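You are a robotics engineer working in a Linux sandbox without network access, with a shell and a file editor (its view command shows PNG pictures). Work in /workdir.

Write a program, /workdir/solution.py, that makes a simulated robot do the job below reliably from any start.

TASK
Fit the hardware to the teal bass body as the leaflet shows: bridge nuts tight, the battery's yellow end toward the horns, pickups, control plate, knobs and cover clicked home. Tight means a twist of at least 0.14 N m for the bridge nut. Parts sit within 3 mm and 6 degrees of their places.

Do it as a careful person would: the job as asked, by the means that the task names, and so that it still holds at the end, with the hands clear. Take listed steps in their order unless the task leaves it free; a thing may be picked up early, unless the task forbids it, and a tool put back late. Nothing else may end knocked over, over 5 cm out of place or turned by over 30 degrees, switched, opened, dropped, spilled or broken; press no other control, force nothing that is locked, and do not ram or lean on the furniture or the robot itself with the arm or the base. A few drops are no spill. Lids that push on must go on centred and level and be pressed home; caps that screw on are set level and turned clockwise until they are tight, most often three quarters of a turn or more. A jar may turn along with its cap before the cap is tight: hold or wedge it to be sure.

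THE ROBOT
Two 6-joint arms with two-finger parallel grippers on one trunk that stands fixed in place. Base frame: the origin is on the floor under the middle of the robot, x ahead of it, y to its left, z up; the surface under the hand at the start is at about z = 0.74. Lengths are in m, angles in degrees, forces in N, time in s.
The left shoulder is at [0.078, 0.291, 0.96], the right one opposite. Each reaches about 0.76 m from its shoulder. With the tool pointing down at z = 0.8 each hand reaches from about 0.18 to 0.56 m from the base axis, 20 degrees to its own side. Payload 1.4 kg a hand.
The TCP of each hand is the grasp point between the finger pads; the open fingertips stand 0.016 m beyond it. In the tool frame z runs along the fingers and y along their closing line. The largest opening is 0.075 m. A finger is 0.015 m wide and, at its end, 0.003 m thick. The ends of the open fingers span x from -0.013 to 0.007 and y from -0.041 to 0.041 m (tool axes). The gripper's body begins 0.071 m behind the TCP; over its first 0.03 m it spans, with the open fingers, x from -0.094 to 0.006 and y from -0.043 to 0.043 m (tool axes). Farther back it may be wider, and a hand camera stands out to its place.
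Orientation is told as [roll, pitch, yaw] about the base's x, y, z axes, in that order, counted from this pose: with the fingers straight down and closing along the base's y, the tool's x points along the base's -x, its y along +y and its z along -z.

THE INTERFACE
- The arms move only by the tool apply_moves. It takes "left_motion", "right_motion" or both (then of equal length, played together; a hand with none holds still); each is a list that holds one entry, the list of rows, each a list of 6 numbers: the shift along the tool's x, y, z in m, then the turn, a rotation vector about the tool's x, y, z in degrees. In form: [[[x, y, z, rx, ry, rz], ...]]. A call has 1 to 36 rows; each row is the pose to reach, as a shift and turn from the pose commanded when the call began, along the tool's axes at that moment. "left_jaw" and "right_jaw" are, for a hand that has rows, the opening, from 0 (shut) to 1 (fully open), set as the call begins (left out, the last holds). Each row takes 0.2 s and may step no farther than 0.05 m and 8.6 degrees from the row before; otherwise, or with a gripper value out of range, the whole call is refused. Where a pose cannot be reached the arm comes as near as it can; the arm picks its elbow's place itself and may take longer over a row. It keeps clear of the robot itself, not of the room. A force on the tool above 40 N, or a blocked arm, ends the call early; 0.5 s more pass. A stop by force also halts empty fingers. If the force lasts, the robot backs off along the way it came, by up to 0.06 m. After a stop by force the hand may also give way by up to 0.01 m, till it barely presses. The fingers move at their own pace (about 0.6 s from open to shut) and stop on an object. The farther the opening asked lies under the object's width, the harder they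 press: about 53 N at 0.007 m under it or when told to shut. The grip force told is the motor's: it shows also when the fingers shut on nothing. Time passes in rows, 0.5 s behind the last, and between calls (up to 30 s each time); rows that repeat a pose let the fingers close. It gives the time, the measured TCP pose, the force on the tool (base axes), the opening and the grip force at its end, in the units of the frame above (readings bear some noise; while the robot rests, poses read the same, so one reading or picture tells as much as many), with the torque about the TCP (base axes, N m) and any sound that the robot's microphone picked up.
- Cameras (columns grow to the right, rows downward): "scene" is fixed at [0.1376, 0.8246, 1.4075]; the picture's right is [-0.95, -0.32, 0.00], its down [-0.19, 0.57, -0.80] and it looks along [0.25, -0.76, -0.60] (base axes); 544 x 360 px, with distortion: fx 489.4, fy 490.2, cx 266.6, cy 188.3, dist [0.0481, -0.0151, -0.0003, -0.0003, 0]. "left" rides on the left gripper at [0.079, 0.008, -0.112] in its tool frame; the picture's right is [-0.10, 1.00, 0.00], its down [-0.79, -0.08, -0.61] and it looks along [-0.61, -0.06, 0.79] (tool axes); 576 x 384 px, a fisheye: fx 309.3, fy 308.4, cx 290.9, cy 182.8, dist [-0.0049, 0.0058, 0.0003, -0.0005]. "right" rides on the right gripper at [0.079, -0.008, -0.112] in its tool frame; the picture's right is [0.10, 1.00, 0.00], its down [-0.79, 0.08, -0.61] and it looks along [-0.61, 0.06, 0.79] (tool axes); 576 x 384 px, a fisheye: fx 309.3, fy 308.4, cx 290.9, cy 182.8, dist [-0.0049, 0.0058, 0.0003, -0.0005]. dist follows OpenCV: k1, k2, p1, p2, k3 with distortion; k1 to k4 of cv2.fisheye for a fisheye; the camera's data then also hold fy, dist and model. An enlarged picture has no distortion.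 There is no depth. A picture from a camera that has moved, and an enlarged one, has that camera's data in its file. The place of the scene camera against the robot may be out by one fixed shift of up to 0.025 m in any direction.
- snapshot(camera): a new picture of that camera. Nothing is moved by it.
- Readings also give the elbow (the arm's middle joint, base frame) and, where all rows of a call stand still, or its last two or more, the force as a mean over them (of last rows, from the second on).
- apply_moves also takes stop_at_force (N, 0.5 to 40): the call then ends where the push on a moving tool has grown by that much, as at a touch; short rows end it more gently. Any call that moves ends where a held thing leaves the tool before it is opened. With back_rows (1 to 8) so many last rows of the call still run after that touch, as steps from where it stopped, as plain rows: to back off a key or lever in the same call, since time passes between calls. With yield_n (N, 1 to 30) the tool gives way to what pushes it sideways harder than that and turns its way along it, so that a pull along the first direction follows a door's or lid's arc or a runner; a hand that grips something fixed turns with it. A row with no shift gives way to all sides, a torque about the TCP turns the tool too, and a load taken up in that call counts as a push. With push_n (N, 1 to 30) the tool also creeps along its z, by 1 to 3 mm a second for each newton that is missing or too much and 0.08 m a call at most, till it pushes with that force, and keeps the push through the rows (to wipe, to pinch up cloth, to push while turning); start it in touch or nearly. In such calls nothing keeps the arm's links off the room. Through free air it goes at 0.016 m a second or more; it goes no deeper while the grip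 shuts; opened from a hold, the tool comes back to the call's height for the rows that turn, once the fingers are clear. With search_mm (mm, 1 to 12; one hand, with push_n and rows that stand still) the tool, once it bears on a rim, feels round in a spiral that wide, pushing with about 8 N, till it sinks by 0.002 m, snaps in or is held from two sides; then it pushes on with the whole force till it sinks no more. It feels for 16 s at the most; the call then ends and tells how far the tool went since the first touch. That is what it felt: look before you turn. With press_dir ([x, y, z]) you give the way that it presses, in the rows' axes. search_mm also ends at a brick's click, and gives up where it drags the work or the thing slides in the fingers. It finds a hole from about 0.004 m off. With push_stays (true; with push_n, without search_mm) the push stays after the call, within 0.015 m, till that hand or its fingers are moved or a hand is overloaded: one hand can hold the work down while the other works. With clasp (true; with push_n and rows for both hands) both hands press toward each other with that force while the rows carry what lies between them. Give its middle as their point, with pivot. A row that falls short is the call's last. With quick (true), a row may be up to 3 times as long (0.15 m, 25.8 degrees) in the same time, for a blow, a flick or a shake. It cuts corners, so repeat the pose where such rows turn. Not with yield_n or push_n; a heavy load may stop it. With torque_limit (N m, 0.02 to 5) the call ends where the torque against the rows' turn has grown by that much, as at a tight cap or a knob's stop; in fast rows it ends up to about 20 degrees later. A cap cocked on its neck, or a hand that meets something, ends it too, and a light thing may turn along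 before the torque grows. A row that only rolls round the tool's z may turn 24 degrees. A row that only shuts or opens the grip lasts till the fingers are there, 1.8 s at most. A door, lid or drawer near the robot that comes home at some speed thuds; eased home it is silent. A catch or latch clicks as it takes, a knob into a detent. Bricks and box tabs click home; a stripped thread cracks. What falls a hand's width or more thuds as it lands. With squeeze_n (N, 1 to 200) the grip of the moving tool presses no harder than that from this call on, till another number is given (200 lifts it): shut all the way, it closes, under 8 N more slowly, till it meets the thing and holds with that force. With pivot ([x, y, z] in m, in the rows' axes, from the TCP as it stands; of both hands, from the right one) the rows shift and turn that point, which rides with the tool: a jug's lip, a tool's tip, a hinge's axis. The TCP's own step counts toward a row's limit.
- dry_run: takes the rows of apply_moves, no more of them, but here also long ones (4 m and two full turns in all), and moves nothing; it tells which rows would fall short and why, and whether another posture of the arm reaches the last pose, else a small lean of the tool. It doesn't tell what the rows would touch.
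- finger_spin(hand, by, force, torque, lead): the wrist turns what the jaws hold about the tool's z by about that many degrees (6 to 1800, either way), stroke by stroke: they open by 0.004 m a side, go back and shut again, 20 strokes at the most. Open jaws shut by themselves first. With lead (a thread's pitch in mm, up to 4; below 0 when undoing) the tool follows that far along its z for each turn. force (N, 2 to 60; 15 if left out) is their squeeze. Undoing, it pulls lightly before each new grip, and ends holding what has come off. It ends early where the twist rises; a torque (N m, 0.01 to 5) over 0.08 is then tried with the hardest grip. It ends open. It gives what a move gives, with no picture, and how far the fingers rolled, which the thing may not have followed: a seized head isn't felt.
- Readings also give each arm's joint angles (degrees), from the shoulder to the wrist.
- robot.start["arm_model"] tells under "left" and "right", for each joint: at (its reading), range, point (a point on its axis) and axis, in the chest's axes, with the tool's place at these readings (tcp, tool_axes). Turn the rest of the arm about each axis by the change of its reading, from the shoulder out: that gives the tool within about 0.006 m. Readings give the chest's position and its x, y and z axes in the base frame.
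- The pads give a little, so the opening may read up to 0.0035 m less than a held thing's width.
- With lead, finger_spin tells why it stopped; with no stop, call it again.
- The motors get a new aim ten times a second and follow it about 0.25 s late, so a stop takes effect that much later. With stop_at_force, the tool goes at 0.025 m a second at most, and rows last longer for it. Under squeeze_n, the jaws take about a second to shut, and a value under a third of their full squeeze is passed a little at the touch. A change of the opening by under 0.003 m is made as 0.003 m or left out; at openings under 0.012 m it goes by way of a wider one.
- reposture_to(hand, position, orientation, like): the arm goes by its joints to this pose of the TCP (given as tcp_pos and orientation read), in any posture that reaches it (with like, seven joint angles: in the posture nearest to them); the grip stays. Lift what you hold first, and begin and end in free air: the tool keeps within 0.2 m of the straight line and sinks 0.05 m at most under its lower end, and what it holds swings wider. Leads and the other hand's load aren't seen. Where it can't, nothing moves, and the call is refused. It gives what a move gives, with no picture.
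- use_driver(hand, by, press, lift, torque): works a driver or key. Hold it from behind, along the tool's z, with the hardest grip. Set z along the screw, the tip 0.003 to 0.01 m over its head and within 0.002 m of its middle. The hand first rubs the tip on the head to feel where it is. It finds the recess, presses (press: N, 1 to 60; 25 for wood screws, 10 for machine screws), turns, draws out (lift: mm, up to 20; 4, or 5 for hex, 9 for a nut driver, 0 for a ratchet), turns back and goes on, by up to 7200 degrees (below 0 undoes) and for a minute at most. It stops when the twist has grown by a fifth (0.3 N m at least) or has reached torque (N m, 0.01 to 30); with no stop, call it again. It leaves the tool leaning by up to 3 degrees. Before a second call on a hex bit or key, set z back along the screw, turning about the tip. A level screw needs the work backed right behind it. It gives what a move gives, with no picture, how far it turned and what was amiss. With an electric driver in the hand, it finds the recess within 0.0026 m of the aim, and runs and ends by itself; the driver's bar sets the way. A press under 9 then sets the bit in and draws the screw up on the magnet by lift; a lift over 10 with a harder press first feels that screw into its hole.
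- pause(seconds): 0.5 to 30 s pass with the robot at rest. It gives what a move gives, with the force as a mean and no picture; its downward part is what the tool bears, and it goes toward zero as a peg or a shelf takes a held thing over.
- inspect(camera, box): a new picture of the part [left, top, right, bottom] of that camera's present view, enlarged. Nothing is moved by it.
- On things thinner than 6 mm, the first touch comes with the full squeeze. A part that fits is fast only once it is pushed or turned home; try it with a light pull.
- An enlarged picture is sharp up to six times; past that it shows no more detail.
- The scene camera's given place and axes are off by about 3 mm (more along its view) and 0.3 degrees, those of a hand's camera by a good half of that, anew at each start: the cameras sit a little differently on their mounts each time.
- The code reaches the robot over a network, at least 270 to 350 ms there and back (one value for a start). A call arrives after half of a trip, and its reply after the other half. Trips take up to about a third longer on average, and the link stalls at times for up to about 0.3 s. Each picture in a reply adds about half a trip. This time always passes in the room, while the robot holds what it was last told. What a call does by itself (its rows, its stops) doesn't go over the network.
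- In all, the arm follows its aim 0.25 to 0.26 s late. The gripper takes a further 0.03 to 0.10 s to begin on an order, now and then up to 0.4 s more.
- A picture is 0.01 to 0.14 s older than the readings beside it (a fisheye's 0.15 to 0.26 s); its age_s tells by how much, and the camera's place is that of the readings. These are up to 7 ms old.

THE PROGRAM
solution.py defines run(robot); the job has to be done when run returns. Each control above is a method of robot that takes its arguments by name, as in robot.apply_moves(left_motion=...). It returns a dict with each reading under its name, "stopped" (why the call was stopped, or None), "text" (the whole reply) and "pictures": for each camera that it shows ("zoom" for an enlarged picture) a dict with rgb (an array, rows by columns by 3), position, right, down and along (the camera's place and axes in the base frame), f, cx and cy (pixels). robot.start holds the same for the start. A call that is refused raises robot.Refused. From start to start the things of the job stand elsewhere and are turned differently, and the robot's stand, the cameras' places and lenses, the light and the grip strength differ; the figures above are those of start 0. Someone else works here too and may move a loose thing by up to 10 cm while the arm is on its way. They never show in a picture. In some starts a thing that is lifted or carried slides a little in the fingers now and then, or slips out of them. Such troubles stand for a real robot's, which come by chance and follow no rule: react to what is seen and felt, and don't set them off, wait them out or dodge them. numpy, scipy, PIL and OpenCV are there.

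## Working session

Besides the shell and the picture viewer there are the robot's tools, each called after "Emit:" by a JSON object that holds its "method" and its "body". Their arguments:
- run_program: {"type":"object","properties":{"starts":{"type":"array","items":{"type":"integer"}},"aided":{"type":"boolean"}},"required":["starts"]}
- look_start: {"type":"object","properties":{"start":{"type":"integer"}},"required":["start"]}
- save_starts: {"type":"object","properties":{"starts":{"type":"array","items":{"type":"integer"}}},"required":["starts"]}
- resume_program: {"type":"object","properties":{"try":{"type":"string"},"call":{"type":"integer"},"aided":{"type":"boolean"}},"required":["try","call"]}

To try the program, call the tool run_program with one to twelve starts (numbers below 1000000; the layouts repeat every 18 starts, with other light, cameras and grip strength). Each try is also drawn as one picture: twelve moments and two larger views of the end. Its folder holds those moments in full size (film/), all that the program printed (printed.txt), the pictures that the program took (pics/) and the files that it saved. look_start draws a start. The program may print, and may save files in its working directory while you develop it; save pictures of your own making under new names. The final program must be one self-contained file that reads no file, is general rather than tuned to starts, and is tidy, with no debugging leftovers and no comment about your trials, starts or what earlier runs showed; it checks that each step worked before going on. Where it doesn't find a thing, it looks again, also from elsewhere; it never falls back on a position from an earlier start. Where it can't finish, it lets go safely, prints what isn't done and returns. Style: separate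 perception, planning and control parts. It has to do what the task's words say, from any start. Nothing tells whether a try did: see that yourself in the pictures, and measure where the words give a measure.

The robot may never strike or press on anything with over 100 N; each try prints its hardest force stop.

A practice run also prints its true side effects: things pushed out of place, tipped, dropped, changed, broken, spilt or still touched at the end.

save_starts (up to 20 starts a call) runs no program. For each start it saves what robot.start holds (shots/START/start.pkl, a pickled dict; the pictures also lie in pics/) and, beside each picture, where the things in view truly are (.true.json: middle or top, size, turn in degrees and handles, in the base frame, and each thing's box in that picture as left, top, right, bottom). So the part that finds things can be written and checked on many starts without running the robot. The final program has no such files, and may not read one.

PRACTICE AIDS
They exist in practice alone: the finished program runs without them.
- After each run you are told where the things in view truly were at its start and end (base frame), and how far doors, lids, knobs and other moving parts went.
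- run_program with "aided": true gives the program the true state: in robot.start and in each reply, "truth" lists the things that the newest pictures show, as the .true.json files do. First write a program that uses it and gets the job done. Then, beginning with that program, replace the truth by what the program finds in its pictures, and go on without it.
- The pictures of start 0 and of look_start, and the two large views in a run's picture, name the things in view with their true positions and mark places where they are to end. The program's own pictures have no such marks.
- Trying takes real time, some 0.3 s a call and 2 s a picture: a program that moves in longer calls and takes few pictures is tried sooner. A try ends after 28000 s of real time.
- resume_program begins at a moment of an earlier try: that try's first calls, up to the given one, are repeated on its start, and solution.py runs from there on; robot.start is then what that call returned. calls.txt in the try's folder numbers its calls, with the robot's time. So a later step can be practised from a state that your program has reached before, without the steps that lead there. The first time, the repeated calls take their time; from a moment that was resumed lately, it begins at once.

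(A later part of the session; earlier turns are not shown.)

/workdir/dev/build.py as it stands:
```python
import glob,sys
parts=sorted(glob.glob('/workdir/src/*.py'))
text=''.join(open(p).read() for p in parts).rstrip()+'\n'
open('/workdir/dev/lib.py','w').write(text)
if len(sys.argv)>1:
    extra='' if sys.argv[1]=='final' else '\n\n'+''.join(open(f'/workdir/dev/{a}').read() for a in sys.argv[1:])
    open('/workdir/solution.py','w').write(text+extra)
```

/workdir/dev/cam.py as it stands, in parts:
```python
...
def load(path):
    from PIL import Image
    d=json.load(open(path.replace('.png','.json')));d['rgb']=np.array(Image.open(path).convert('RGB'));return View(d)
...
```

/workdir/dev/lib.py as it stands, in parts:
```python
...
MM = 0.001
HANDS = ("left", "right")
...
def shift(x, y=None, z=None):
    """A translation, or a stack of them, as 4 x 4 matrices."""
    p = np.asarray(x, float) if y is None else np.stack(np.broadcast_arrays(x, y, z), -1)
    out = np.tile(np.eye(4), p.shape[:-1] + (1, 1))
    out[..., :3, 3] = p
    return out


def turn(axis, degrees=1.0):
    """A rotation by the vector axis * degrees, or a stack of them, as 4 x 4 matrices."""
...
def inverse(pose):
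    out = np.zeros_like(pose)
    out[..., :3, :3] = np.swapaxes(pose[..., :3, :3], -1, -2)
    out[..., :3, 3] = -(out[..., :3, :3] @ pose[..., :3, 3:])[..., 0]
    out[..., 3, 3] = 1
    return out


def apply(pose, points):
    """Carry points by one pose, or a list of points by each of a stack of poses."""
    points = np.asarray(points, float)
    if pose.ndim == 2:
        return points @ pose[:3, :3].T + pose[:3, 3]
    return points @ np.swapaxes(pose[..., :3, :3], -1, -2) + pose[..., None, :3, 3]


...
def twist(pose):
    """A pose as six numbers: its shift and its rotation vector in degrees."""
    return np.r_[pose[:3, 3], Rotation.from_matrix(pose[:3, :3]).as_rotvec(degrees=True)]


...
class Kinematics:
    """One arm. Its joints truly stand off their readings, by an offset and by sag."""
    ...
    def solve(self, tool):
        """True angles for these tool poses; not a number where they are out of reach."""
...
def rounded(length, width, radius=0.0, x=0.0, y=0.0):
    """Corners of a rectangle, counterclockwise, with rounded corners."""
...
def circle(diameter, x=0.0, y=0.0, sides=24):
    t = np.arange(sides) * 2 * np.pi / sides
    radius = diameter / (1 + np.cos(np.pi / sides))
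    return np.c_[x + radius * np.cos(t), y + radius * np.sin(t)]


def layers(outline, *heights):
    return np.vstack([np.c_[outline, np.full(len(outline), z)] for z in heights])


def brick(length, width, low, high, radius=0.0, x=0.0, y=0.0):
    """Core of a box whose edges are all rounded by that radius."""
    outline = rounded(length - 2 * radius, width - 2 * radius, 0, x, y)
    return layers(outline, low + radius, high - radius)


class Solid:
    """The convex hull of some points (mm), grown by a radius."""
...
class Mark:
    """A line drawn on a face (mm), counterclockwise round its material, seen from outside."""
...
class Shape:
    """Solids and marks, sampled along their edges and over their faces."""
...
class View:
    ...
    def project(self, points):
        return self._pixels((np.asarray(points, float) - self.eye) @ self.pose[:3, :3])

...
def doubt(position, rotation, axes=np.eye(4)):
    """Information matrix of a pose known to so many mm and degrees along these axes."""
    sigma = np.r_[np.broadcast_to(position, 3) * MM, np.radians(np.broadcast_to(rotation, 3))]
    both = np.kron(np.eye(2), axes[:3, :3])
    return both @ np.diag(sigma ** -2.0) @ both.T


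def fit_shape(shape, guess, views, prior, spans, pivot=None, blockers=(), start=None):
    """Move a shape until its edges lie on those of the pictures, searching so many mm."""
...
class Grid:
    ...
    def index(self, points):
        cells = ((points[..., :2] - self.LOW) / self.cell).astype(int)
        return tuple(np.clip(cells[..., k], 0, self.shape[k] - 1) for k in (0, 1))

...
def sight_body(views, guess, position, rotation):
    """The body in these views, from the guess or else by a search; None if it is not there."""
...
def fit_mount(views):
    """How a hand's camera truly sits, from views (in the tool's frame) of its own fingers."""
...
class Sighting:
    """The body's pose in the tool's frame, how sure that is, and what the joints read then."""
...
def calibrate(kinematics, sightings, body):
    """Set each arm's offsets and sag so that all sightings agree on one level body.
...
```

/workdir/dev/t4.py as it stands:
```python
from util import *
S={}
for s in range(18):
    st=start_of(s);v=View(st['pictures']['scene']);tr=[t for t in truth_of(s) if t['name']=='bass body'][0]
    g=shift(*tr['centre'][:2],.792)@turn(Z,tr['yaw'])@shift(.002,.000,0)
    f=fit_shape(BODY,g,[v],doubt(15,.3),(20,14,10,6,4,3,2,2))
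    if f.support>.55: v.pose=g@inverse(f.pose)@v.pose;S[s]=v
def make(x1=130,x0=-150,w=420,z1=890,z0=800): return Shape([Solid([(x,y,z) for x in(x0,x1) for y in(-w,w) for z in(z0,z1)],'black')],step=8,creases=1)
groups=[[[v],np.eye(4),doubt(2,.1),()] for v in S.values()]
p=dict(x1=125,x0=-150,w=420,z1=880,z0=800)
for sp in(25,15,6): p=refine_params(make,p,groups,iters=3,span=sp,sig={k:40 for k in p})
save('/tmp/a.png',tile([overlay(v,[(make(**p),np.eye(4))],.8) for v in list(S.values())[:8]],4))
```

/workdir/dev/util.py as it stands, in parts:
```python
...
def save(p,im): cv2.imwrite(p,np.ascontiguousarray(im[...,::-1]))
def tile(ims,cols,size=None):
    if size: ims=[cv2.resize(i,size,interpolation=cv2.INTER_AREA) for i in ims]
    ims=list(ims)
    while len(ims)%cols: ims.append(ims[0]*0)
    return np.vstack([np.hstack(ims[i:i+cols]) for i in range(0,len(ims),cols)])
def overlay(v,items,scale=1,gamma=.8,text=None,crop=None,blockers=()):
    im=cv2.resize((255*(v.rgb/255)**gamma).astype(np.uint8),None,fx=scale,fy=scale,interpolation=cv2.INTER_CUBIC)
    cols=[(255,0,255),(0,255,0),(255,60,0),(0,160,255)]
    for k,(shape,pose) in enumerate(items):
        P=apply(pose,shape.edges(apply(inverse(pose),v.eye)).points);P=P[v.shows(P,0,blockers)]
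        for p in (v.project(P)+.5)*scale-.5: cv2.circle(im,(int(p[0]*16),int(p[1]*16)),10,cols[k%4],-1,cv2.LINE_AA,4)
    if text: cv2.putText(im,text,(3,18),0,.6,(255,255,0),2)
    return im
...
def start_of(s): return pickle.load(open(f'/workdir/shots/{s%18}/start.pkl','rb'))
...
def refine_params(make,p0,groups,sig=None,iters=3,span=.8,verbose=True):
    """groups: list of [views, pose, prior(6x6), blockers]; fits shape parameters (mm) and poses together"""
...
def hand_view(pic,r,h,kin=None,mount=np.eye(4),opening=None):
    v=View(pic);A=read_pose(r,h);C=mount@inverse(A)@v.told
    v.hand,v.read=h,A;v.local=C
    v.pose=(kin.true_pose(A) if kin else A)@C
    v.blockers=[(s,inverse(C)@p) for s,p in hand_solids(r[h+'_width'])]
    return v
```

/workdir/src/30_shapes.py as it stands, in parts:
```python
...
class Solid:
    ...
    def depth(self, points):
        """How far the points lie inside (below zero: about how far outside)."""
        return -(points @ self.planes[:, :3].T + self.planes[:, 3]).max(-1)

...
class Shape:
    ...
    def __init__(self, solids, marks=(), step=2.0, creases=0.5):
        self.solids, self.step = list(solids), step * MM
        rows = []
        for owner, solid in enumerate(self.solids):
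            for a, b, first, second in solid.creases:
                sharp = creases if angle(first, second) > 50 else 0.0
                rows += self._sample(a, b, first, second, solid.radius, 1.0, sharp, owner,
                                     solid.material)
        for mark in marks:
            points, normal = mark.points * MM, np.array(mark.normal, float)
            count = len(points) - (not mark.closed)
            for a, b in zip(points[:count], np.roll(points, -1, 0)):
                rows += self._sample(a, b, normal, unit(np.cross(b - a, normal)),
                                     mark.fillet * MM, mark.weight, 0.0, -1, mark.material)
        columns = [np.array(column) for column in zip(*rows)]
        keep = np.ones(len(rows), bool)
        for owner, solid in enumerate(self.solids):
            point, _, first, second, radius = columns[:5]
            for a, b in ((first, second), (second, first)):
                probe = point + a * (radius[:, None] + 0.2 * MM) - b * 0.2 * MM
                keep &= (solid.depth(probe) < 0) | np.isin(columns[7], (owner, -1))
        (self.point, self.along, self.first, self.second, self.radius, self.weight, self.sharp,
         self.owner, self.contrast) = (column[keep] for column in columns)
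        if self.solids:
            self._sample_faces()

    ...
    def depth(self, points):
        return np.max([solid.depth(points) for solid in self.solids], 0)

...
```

View /tmp/a.png

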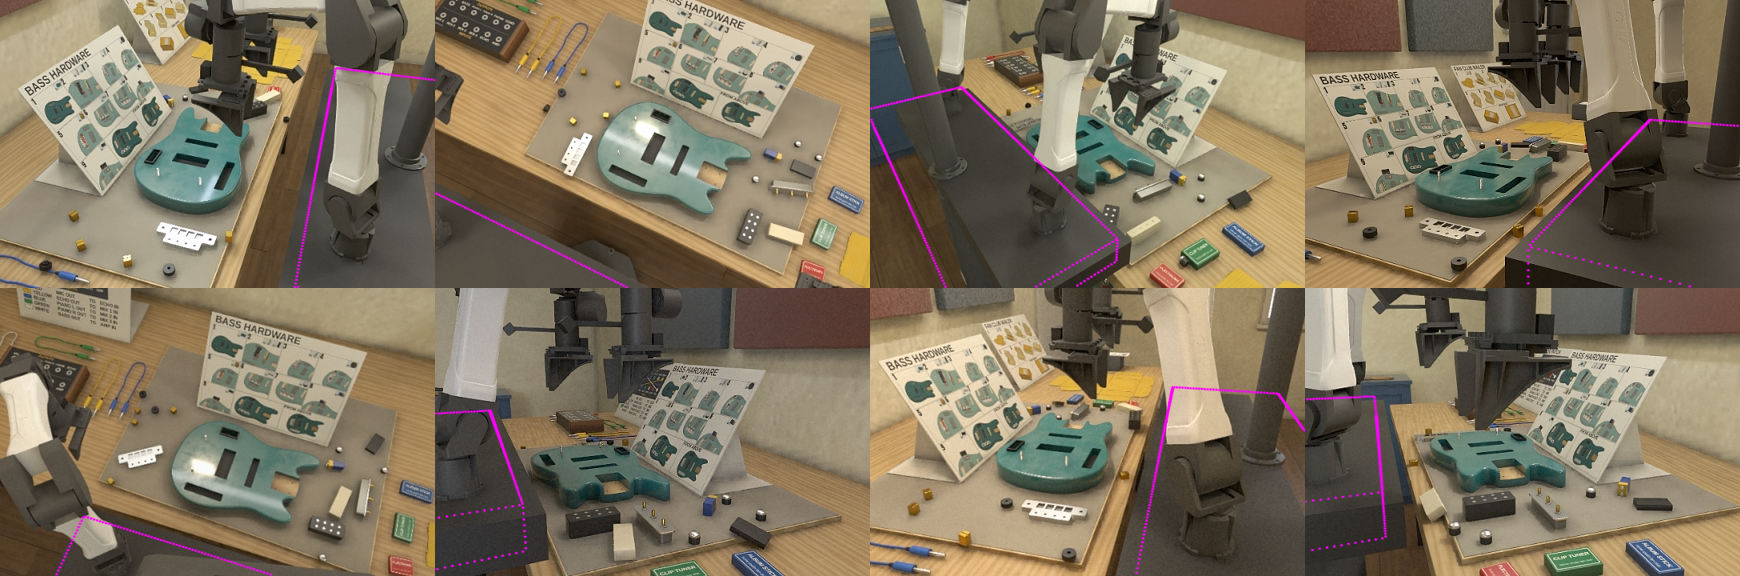

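```bash
cd /workdir/dev; sed -i 's/p=dict(x1=125,x0=-150,w=420,z1=880,z0=800)/p=dict(x1=140,x0=-160,w=450,z1=880,z0=820)/; s/for sp in(25,15,6)/for sp in(20,12,6,4)/' t4.py; python3 t4.py
```

```text
support 0.35 x1=139.95(0.15) x0=-159.87(0.37) w=450.35(0.26) z1=879.90(0.29) z0=818.55(0.27)
support 0.38 x1=140.51(0.14) x0=-158.38(0.39) w=450.53(0.27) z1=880.12(0.29) z0=818.83(0.27)
support 0.38 x1=141.07(0.14) x0=-157.52(0.39) w=450.69(0.27) z1=880.34(0.29) z0=819.08(0.27)
support 0.38 x1=141.67(0.14) x0=-156.48(0.39) w=450.90(0.27) z1=880.52(0.29) z0=819.30(0.27)
```

View /tmp/a.png

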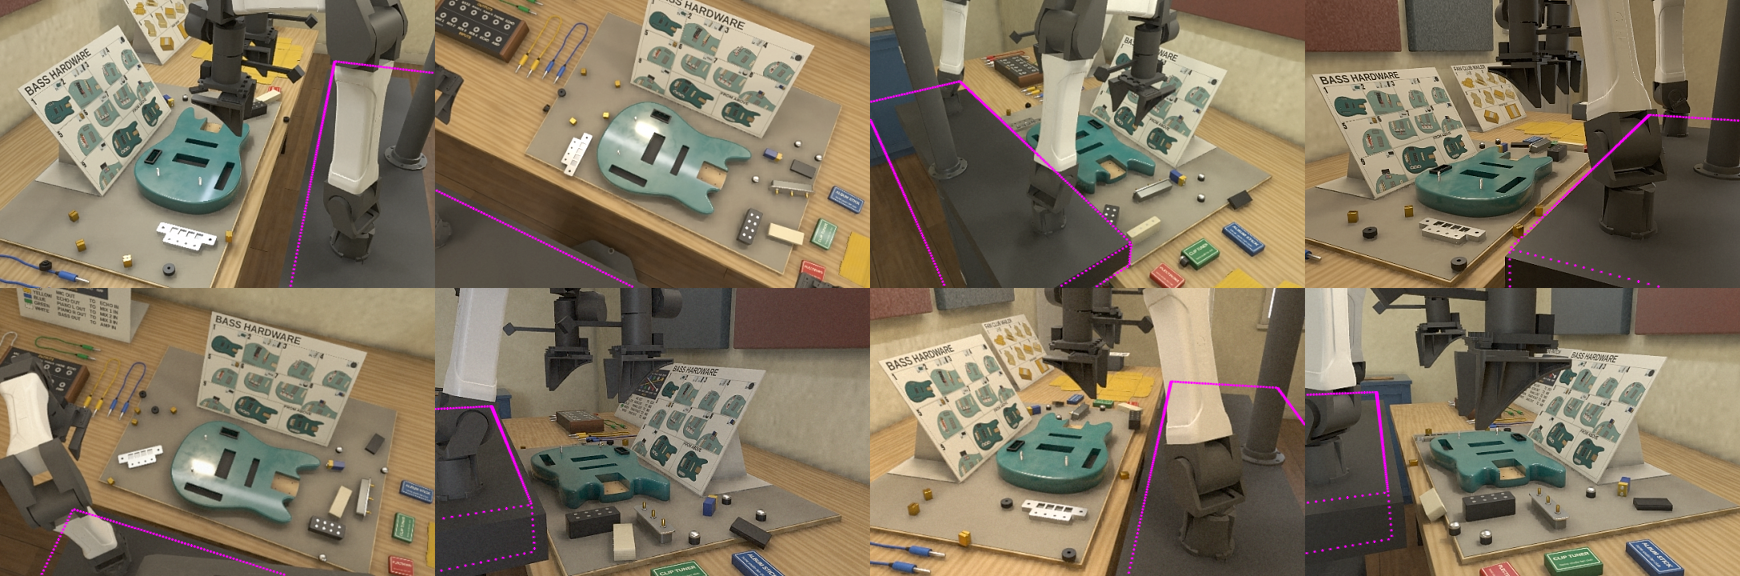

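```bash
cd /workdir/dev
cat > pf.py <<'EOF'
from util import *
OUT={}
for s in (0,7):
    L=pickle.load(open(f'/workdir/runs/007_start{s}/log.pkl','rb'));st=start_of(s)
    K={h:Kinematics(st,h) for h in HANDS};M={}
    for h in HANDS:
        vs=[]
        for e in L:
            if e['h']==h and e['tag']=='body':
                v=hand_view(e['pics'][0],e['r'],h);v.pose=v.local;v.blockers=[];vs.append((v,e['r'][h+'_width']))
        M[h]=fit_mount(vs[:3]);print(s,h,twist(M[h])*[1e3,1e3,1e3,1,1,1])
    SG=[];body=None
    for e in L:
        if e['tag']!='body': continue
        h=e['h'];vs=[hand_view(p,e['r'],h,None,M[h]) for p in e['pics']];f=sight_body(vs,None,0,0)
        if not f: print('miss');continue
        A=vs[0].read;SG.append(Sighting(h,K[h].solve(A),inverse(A)@f.pose,f.information));body=f.pose
    t=time.time();body,d=calibrate(K,SG,body);print(time.time()-t,twist(body)*[1e3,1e3,1e3,1,1,1],d)
    for h in HANDS: print(K[h].offset,K[h].sag)
    for i,e in enumerate(L):
        if e['tag']!='body':
            v=hand_view(e['pics'][0],e['r'],e['h'],K[e['h']],M[e['h']]);OUT[s,i]=(v,e['tag'])
pickle.dump(OUT,open('/tmp/parts.pkl','wb'))
EOF
python3 pf.py
```

```text
0 left [-0.66  0.18 -0.65 -0.07 -0.02  0.04]
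0 right [ 0.88  0.15 -0.29 -0.02 -0.01  0.03]
0.1631307601928711 [451.43  24.82 791.17   0.     0.   -89.97] [1.86 1.42 0.88 1.51 2.5  3.13 0.96 1.12]
[ 0.57 -0.6   0.74 -2.35  1.62  1.4 ] [-0.08  0.47  0.42]
[ 0.49  0.15  0.43 -1.69  1.84 -0.43] [-0.24  0.05 -0.  ]
7 left [-1.42  0.1  -1.43 -0.12 -0.03  0.08]
7 right [ 2.38 -1.15  1.61 -0.04 -0.01 -0.03]
0.18877124786376953 [339.7  -21.58 787.88   0.     0.   -89.41] [1.4  1.17 1.54 1.93 4.11 3.07 1.73 1.91 1.62 2.8  2.16 2.97]
[-0.27  0.47  1.    0.55  0.1  -4.71] [-0.58  0.5   0.52]
[ 0.96  0.71  1.04 -0.69  1.8   3.64] [-0.51  0.24  0.33]
```

```bash
cd /workdir/dev; cat > pm.py <<'EOF'
from util import *
import sys
def wide(l=36,w=90,h=32,r=3,px=8,py=19,d=6):
    return Shape([Solid(layers(rounded(l,w,r),0,h),'black')],[Mark(layers(circle(d,s*px,(k-1.5)*py,12),h),'spot',.7) for s in(1,-1) for k in range(4)])
def slim(l=20,w=90,h=32,r=3,py=19,d=6):
    return Shape([Solid(layers(rounded(l,w,r),0,h),'cream')],[Mark(layers(circle(d,0,(k-1.5)*py,12),h),'any',.7) for k in range(4)],creases=.2)
def bridge(b0=-12,b1=12,w=130,h=11,r=3,t0=-36,tw=84,hy=54.2,hd=6,qx=0,ql=17,qw=15,qp=19,dx=-26,dd=5.5,dp=19):
    return Shape([Solid(layers(rounded(b1-b0,w,r,(b0+b1)/2),0,h),'chrome'),Solid(layers(rounded(-t0,tw,r,t0/2),0,h),'chrome')],
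      [Mark(layers(circle(hd,0,s*hy,12),h),'black',2) for s in(1,-1)]+[Mark(layers(rounded(ql,qw,0,qx,(k-1.5)*qp),h),'any',.5) for k in range(4)]+[Mark(layers(circle(dd,dx,(k-1.5)*dp,12),h),'black',2) for k in range(4)])
def saddle(l=16,w=14,h=18,r=1,rw=2.4,rh=20,rl=16):
    return Shape([Solid(brick(l,w,0,h,r),'brass',r),Solid(brick(rl,rw,h-1,rh),'brass')],step=1)
def nut(d=22,h=14,ch=4,cd=12,hd=6):
    return Shape([Solid(layers(circle(d),ch,h),'black'),Solid(layers(circle(cd),0,ch),'black')],[Mark(layers(circle(hd,sides=12),h),'black'),Mark(layers(circle(hd,sides=12)[::-1],0),'black',normal=(0,0,-1))],step=1)
def knob(d=19,h=14,top=19,dd=18.5,bd=8):
    t=np.radians([0,30,55,75]);dome=np.vstack([layers(circle(dd*np.cos(a)),h+(top-h)*np.sin(a)) for a in t])
    return Shape([Solid(layers(circle(d),0,h),'black'),Solid(dome,'chrome')],[Mark(layers(circle(bd,sides=12)[::-1],0),'any',normal=(0,0,-1))],step=1)
def battery(x0=-23,x1=12,x2=23,w=17,h=26,r=1,yw=17,yh=26,t=25.5,td=7,tz=6.4):
    term=[Solid(np.array([(x,y,h/2+s*tz+z) for y,z in circle(td,sides=12) for x in(x2,t)]),'chrome') for s in(1,-1)]
    return Shape([Solid(brick(x1-x0,w,0,h,r,(x0+x1)/2),'blue',r),Solid(brick(x2-x1,yw,(h-yh)/2,(h+yh)/2,r,(x1+x2)/2),'yellow',r)]+term,step=1.5)
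def plate(l=122,w=30,r=7,z0=21,z1=24,cl=108,cw=22,cr=3,sp=40,sd=6,sh=37,wd=10):
    return Shape([Solid(layers(rounded(l,w,r),z0,z1),'chrome'),Solid(layers(rounded(cl,cw,cr),0,z0),'steel')]+[Solid(layers(circle(sd,k*sp,0,12),z1,sh),'brass') for k in(-1,0,1)])
def cover(l=63,w=32,h=12,tl=62,tw=31,sh=9):
    return Shape([Solid(layers(rounded(l,w),0,sh),'black'),Solid(layers(rounded(tl,tw),sh,h),'black')])
D=pickle.load(open('/tmp/parts.pkl','rb'))
NAMES={'wide':'wide pickup','slim':'slim pickup','bridge':'bass bridge','saddle':'string saddle','nut':'bridge nut','knob':'dome knob','battery':'bass battery','plate':'control plate','cover':'battery cover'}
import inspect as I
def defaults(f): return {k:v.default for k,v in I.signature(f).parameters.items()}
def groups_for(name,shape):
    mid=(shape.hull.max(0)+shape.hull.min(0))/2;G=[]
    for k,(v,t) in D.items():
        if t['name']!=NAMES[name]: continue
        best=None;tilt=t['tilt']
        Rs=[turn(Z,t['yaw'])] if tilt==0 else [turn(Z,a)@turn(ax,tilt) for a in (range(0,360,30) if name in('nut','knob') else t['yaw']+np.arange(4)*90) for ax in(X,Y,-X,-Y)[:1 if name in('nut','knob') else 4]]
        for R in Rs:
          for d in ([(0,0)]+[(a,b) for a in(-5,5) for b in(-5,5)] if tilt==0 else [(0,0)]):
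            g=shift(np.array(t['centre'])+[d[0]*MM,d[1]*MM,-.002])@R@shift(-mid)
            pr=doubt((8,8,2.5),(.5,.5,2) if tilt==0 else 5)
            f=fit_shape(shape,g,[v],pr,(10,7,5,3,2,1.5),pivot=apply(g,mid))
            if best is None or f.support>best.support: best=f
        G.append([[v],best.pose,doubt((3,3,1.),(.4,.4,2) if tilt==0 else 2),()])
    return G
if __name__=='__main__':
  ims=[]
  for name in sys.argv[1:]:
    make=globals()[name];p=defaults(make);G=groups_for(name,make());print(name)
    p=refine_params(make,p,G,iters=3,span=2,verbose=False)
    p=refine_params(make,p,G,iters=3,span=1,verbose=False)
    p=refine_params(make,p,G,iters=3,span=.5)
    for g in G[:12]:
        v=g[0][0];im=overlay(v,[(make(**p),g[1])],1,.7)
        c=v.project(apply(g[1],make(**p).hull));lo=c.min(0)-15;hi=c.max(0)+15;m=(lo+hi)/2;r=min((hi-lo).max()/2,288);m=np.clip(m,r,576-r)
        ims.append(im[int(m[1]-r):int(m[1]+r),int(m[0]-r):int(m[0]+r)])
  save('/tmp/a.png',tile(ims,6,(300,300)))
EOF
time python3 pm.py wide slim bridge battery plate
```

```text
wide
support 0.81 l=36.10(0.05) w=91.13(0.11) h=30.63(0.21) r=3.19(0.07) px=8.21(0.01) py=19.44(0.02) d=6.24(0.02)
slim
support 0.53 l=20.24(0.24) w=91.13(0.26) h=31.76(0.11) r=4.90(0.28) py=19.00(2.00) d=6.00(2.00)
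bridge
support 0.61 b0=-13.70(0.03) b1=13.65(0.03) w=136.83(0.18) h=0.05(0.10) r=3.82(0.07) t0=-36.78(0.05) tw=85.63(0.14) hy=56.80(0.08) hd=7.43(0.03) qx=-0.02(0.03) ql=17.89(0.04) qw=16.36(0.04) qp=19.97(0.03) dx=-27.29(0.04) dd=6.08(0.02) dp=20.02(0.03)
battery
support 0.68 x0=-23.33(0.27) x1=12.00(2.00) x2=22.29(0.25) w=16.85(0.08) h=27.08(0.13) r=1.16(0.14) yw=17.00(0.08) yh=26.35(0.14) t=24.91(0.25) td=7.12(0.05) tz=6.18(0.05)
plate
support 0.80 l=123.79(0.20) w=30.18(0.05) r=7.87(0.11) z0=20.20(0.04) z1=22.64(0.11) cl=107.74(0.21) cw=26.05(0.17) cr=2.98(0.30) sp=40.83(0.07) sd=5.78(0.03) sh=36.05(0.09) wd=10.00(2.00)
real	0m25.516s
user	0m25.078s
sys	0m0.628s
```

View /tmp/a.png

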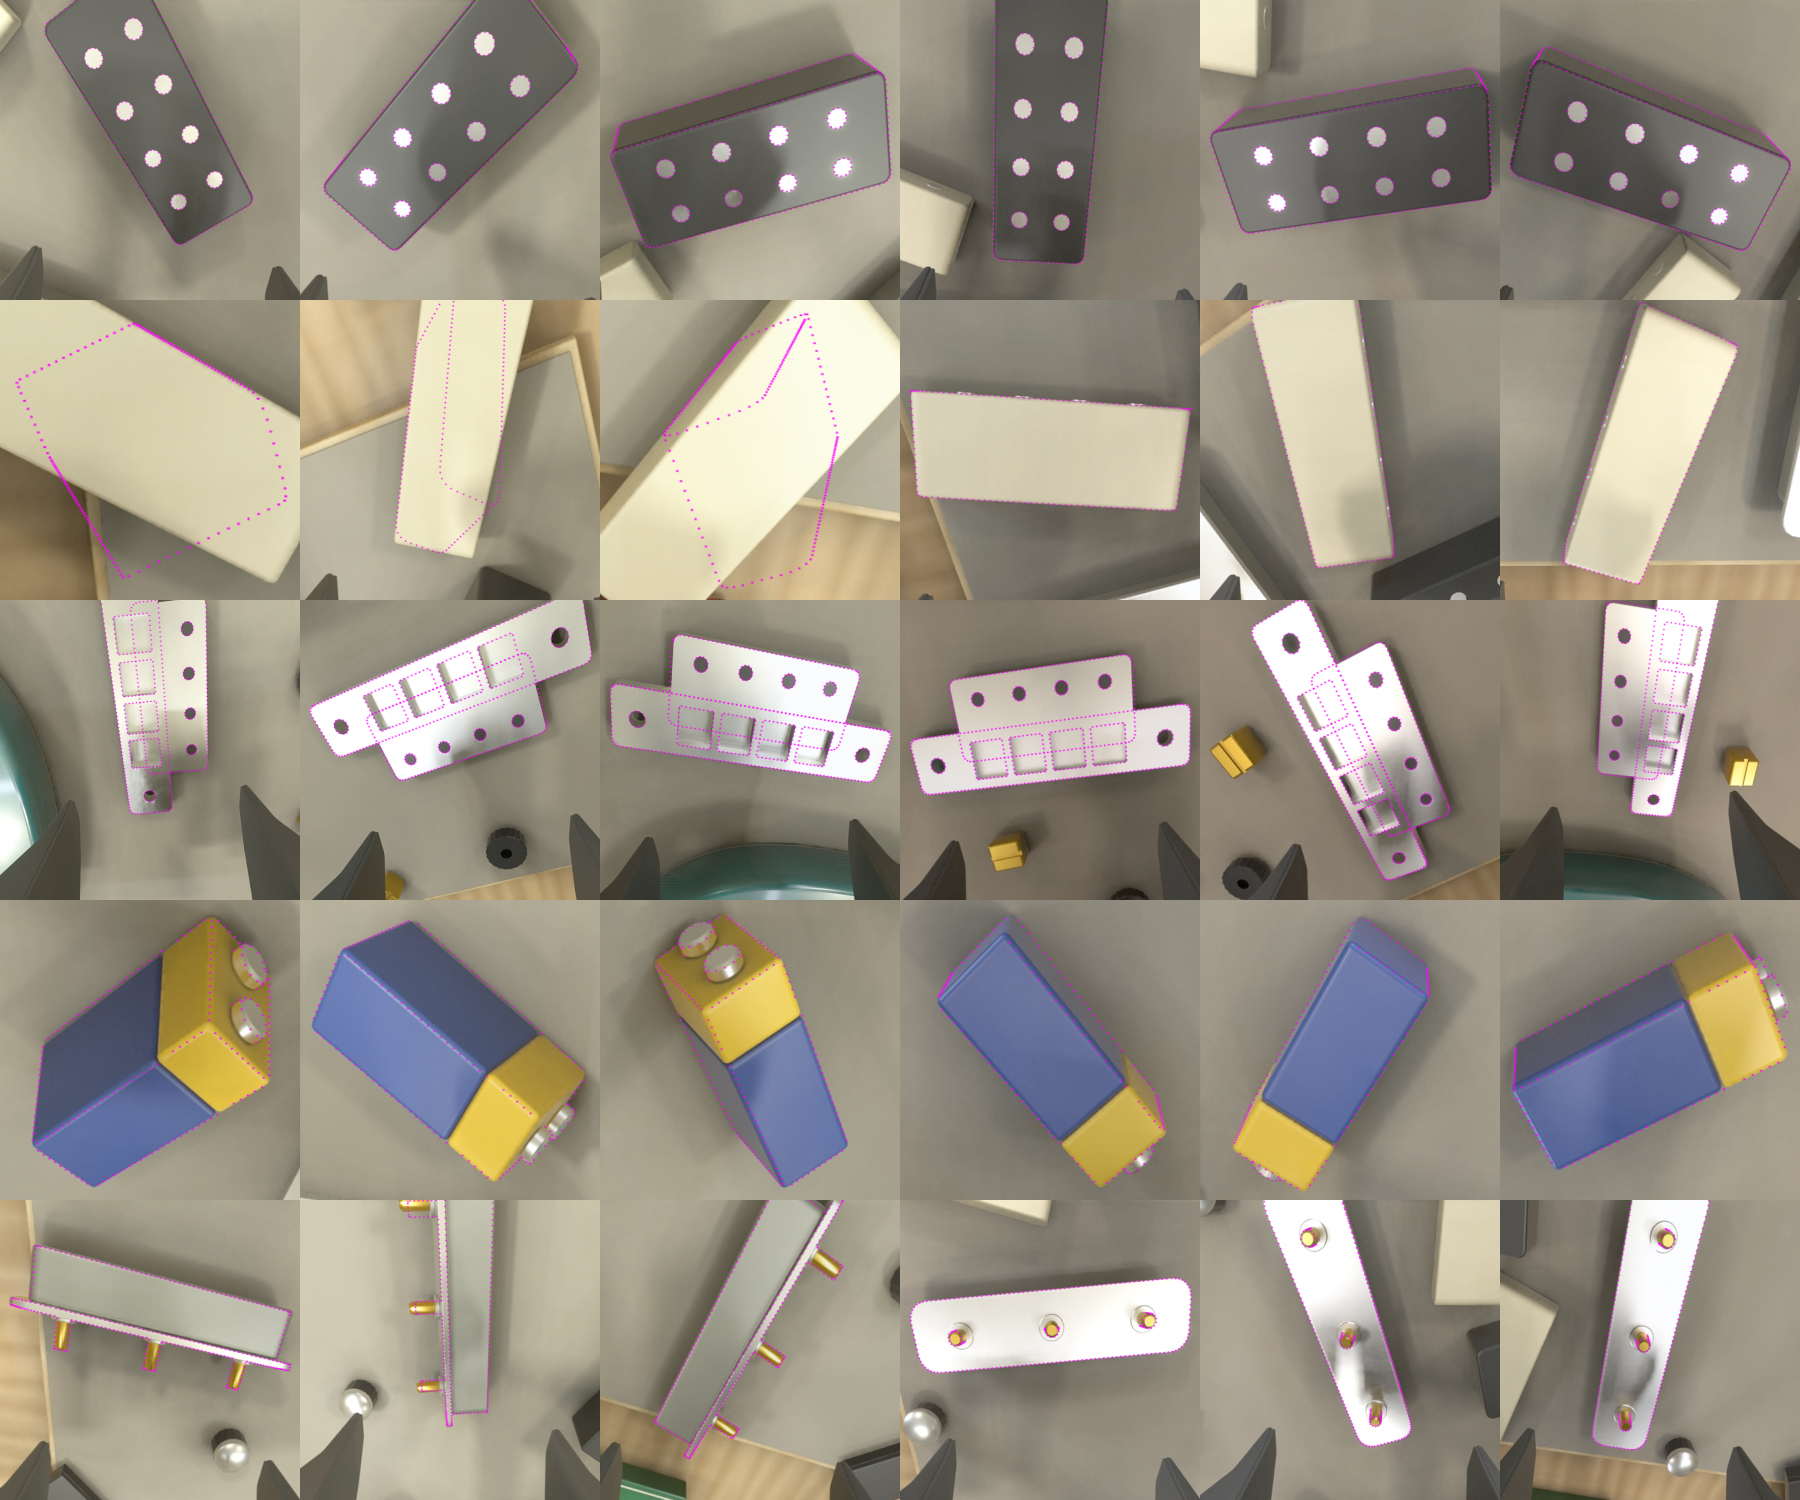

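```bash
cd /workdir/dev; python3 - <<'EOF'
s=open('pm.py').read()
s=s.replace("""for a in (range(0,360,30) if name in('nut','knob') else t['yaw']+np.arange(4)*90) for ax in(X,Y,-X,-Y)[:1 if name in('nut','knob') else 4]]""","""for a in range(0,360,20) for ax in {'slim':(Y,),'cover':(X,Y)}.get(name,(X,))]""")
s=s.replace("G.append([[v],best.pose,doubt((3,3,1.),(.4,.4,2) if tilt==0 else 2),()])","if best.support>.3: G.append([[v],best.pose,doubt((3,3,3),(.4,.4,2) if tilt==0 else 3),()])")
s=s.replace("make=globals()[name];","sg={k:.003 for k in FIX[name].split()};make=globals()[name];").replace("p,G,iters=3,","p,G,sg,iters=3,")
s=s.replace("import inspect as I","import inspect as I\nFIX=dict(wide='w',slim='w l',bridge='w h',battery='x0 t h',plate='l cw',saddle='l rh',nut='d h',knob='d',cover='l')")
s=s.replace("x0=-23,x1=12,x2=23,w=17,h=26,r=1,yw=17,yh=26,t=25.5","x0=-24,x1=10,x2=21.5,w=17,h=26,r=1,yw=17,yh=26,t=24").replace("b0=-12,b1=12,","b0=-13,b1=13,").replace("t0=-36,tw=84","t0=-35,tw=81.4").replace("z0=21,z1=24","z0=20,z1=22.5")
open('pm.py','w').write(s)
EOF
time python3 pm.py wide slim bridge battery plate; python3 pm.py saddle nut knob cover
```

```text
wide
support 0.81 l=35.65(0.02) w=90.00(0.00) h=30.55(0.25) r=3.12(0.07) px=8.10(0.01) py=19.20(0.01) d=6.16(0.02)
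slim
support 0.84 l=20.00(0.00) w=90.00(0.00) h=31.42(0.05) r=4.51(0.30) py=19.00(2.00) d=6.00(2.00)
bridge
support 0.79 b0=-12.97(0.03) b1=12.98(0.02) w=130.00(0.00) h=11.00(0.00) r=3.21(0.08) t0=-34.95(0.03) tw=79.92(0.05) hy=53.99(0.02) hd=7.06(0.03) qx=-0.01(0.03) ql=17.04(0.04) qw=15.54(0.03) qp=18.98(0.02) dx=-25.96(0.03) dd=5.77(0.02) dp=19.02(0.01)
battery
support 0.69 x0=-24.00(0.00) x1=10.00(2.00) x2=21.45(0.04) w=17.32(0.06) h=26.00(0.00) r=1.56(0.12) yw=17.30(0.06) yh=26.32(0.10) t=24.00(0.00) td=7.01(0.05) tz=6.22(0.05)
plate
support 0.80 l=122.00(0.00) w=29.72(0.03) r=7.66(0.12) z0=19.43(0.07) z1=22.20(0.05) cl=108.24(0.24) cw=22.00(0.00) cr=4.72(0.37) sp=40.04(0.04) sd=5.70(0.03) sh=36.09(0.07) wd=10.00(2.00)
saddle
support 0.58 l=16.00(0.00) w=14.72(0.04) h=19.26(0.08) r=2.08(0.10) rw=2.36(0.04) rh=20.00(0.00) rl=15.37(0.10)
nut
support 0.58 d=22.00(0.00) h=14.00(0.00) ch=4.04(0.04) cd=13.78(0.05) hd=6.22(0.02)
knob
support 0.69 d=19.00(0.00) h=13.75(2.00) top=19.00(2.00) dd=19.08(2.00) bd=8.59(0.03)
cover
support 0.73 l=63.00(0.00) w=31.42(0.06) h=12.10(0.09) tl=63.01(0.09) tw=31.43(0.04) sh=8.34(2.00)
real	0m26.938s
user	0m26.604s
sys	0m0.524s
```

View /tmp/a.png

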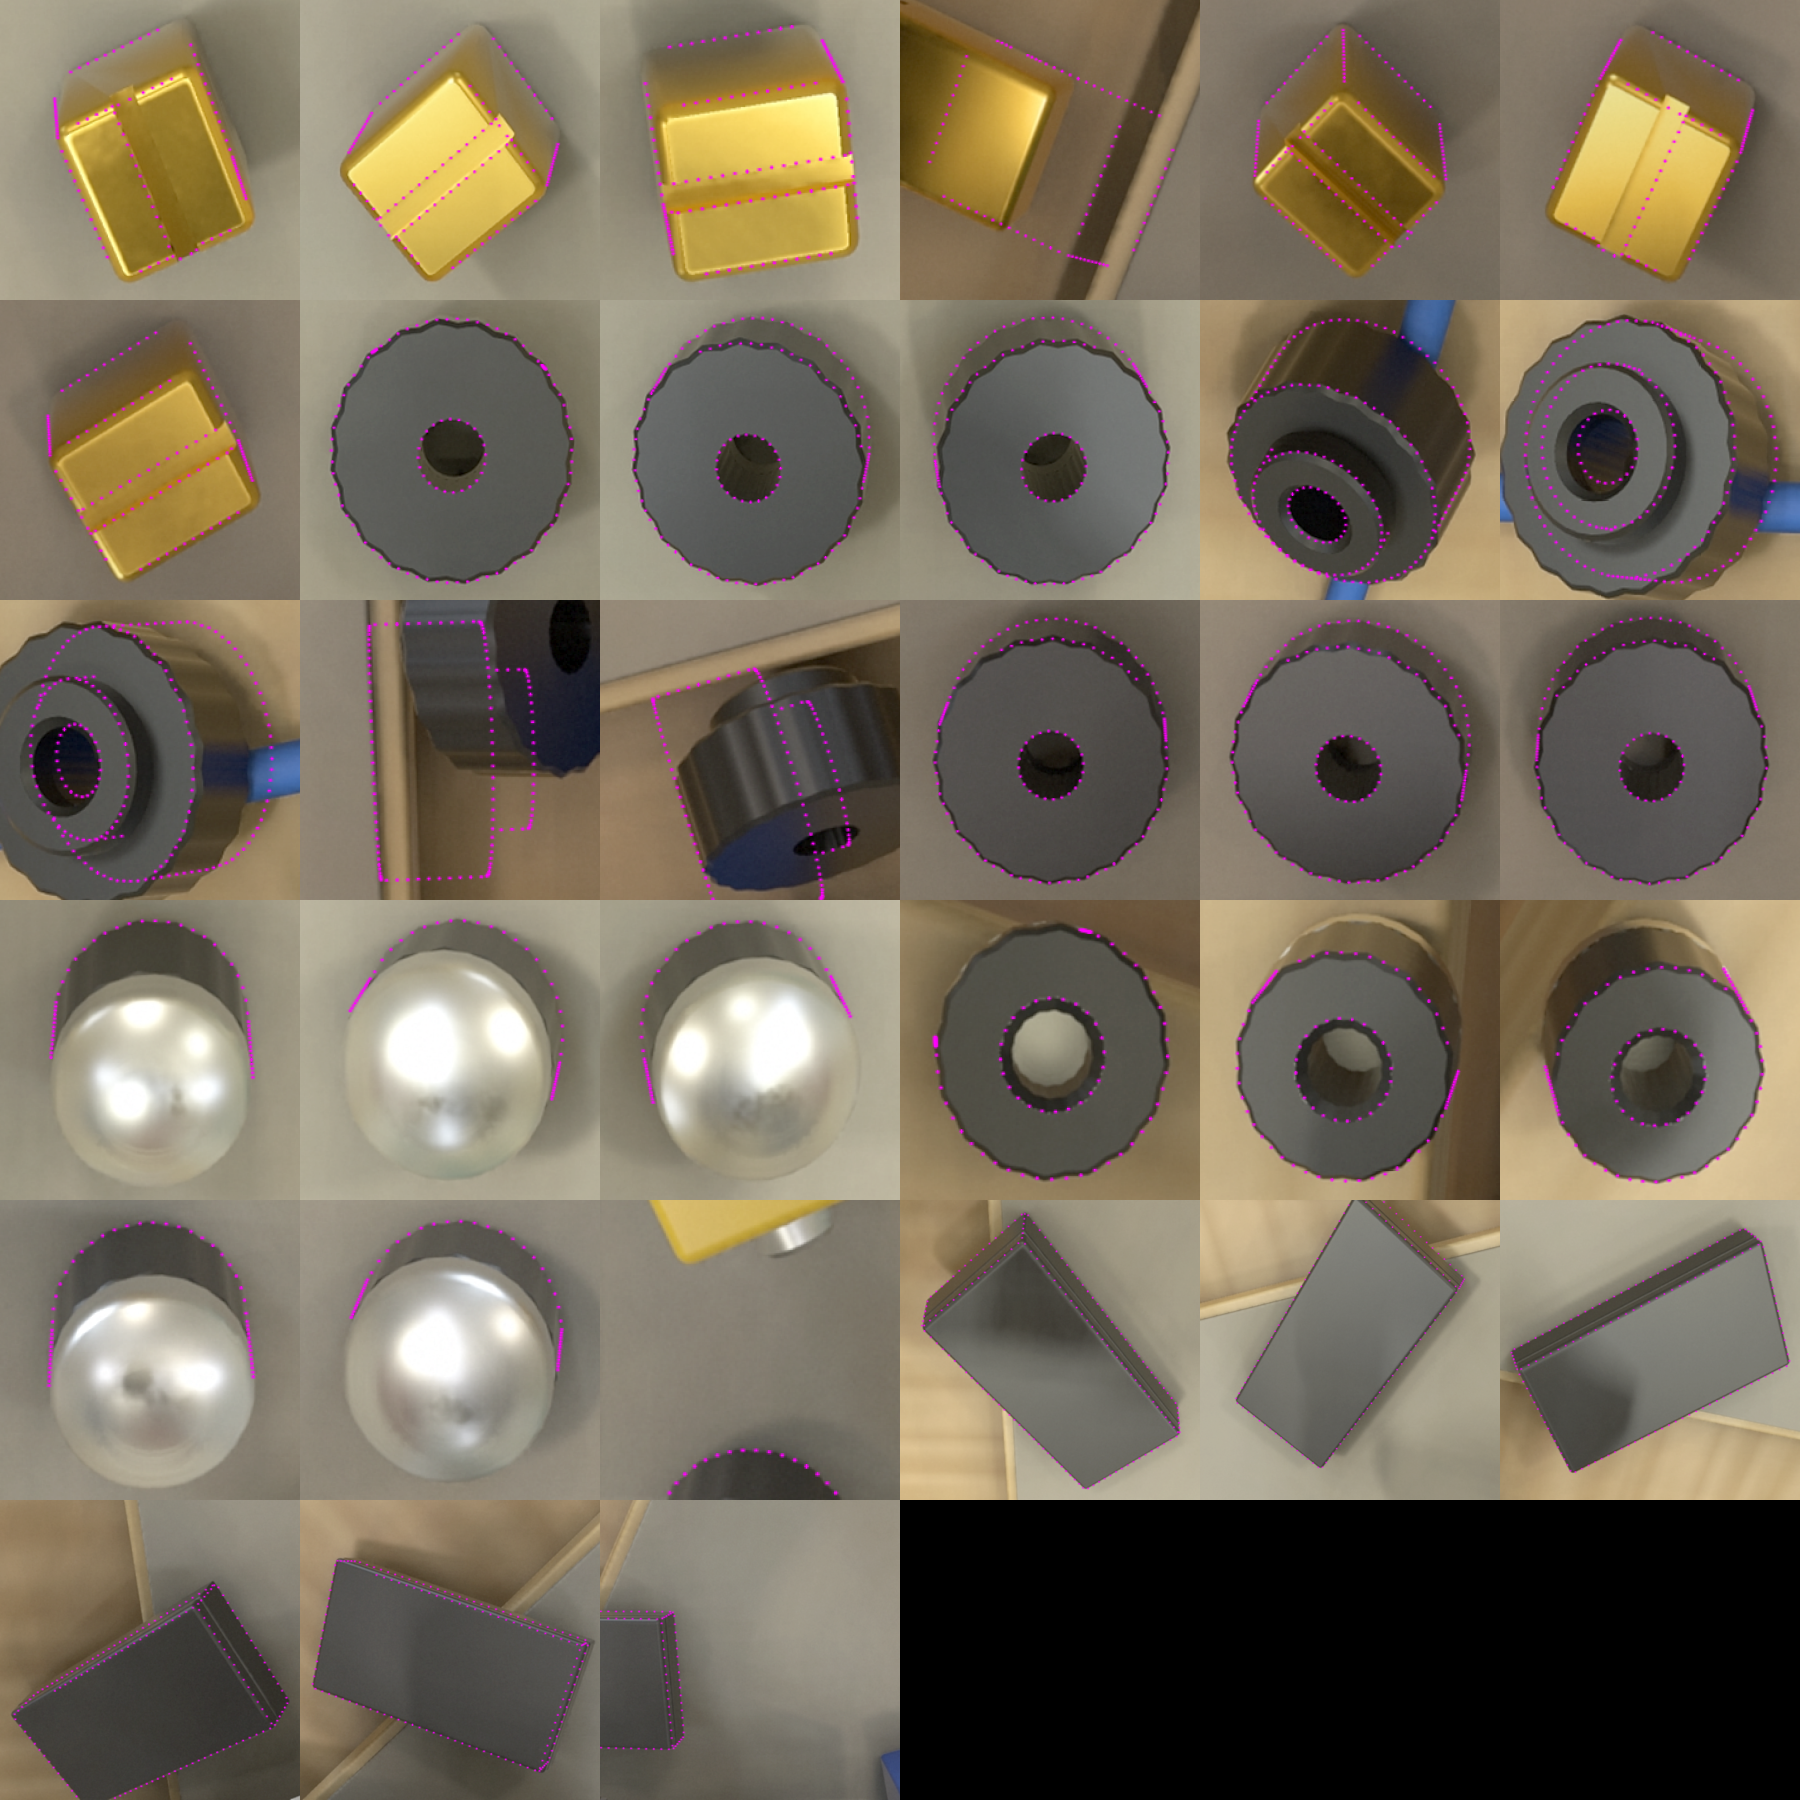

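```bash
cd /workdir; python3 - <<'EOF'
p='src/30_shapes.py';s=open(p).read()
old=s[s.index("        keep = np.ones(len(rows), bool)"):s.index("        (self.point, self.along, self.first")]
new='''        point, _, first, second, radius, _, _, owners, _ = columns
        materials = np.array([solid.material for solid in self.solids] + [""])[owners]
        keep = np.ones(len(rows), bool)
        for owner, solid in enumerate(self.solids):
            one, other = (solid.depth(point + a * (radius[:, None] + 0.2 * MM) - b * 0.2 * MM) > 0
                          for a, b in ((first, second), (second, first)))
            buried = np.where(materials == solid.material, one | other, one & other)
            keep &= ~buried | np.isin(owners, (owner, -1))
'''
s=s.replace(old,new);open(p,'w').write(s)
EOF
python3 dev/build.py; cd dev; sed -i "s/saddle='l rh'/saddle='l rh r'/; s/w=14,h=18,r=1,/w=14.5,h=19.3,r=1.2,/; s/'brass')\],step=1)/'brass')],step=1,creases=.15)/" pm.py; python3 pm.py knob battery saddle plate
```

```text
knob
support 0.63 d=19.00(0.00) h=14.22(0.11) top=19.00(2.00) dd=18.92(0.03) bd=8.54(0.03)
battery
support 0.70 x0=-24.00(0.00) x1=9.46(0.02) x2=21.25(0.03) w=16.91(0.03) h=26.00(0.00) r=0.52(0.05) yw=16.97(0.04) yh=25.97(0.08) t=24.00(0.00) td=7.01(0.04) tz=6.26(0.04)
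saddle
support 0.58 l=16.00(0.00) w=14.68(0.04) h=19.18(0.05) r=1.20(0.00) rw=2.39(0.04) rh=20.00(0.00) rl=15.45(0.09)
plate
support 0.80 l=122.00(0.00) w=29.73(0.03) r=7.66(0.11) z0=19.60(0.03) z1=22.15(0.04) cl=108.39(0.24) cw=22.00(0.00) cr=5.15(0.40) sp=40.11(0.04) sd=5.66(0.03) sh=36.07(0.08) wd=10.00(2.00)
```

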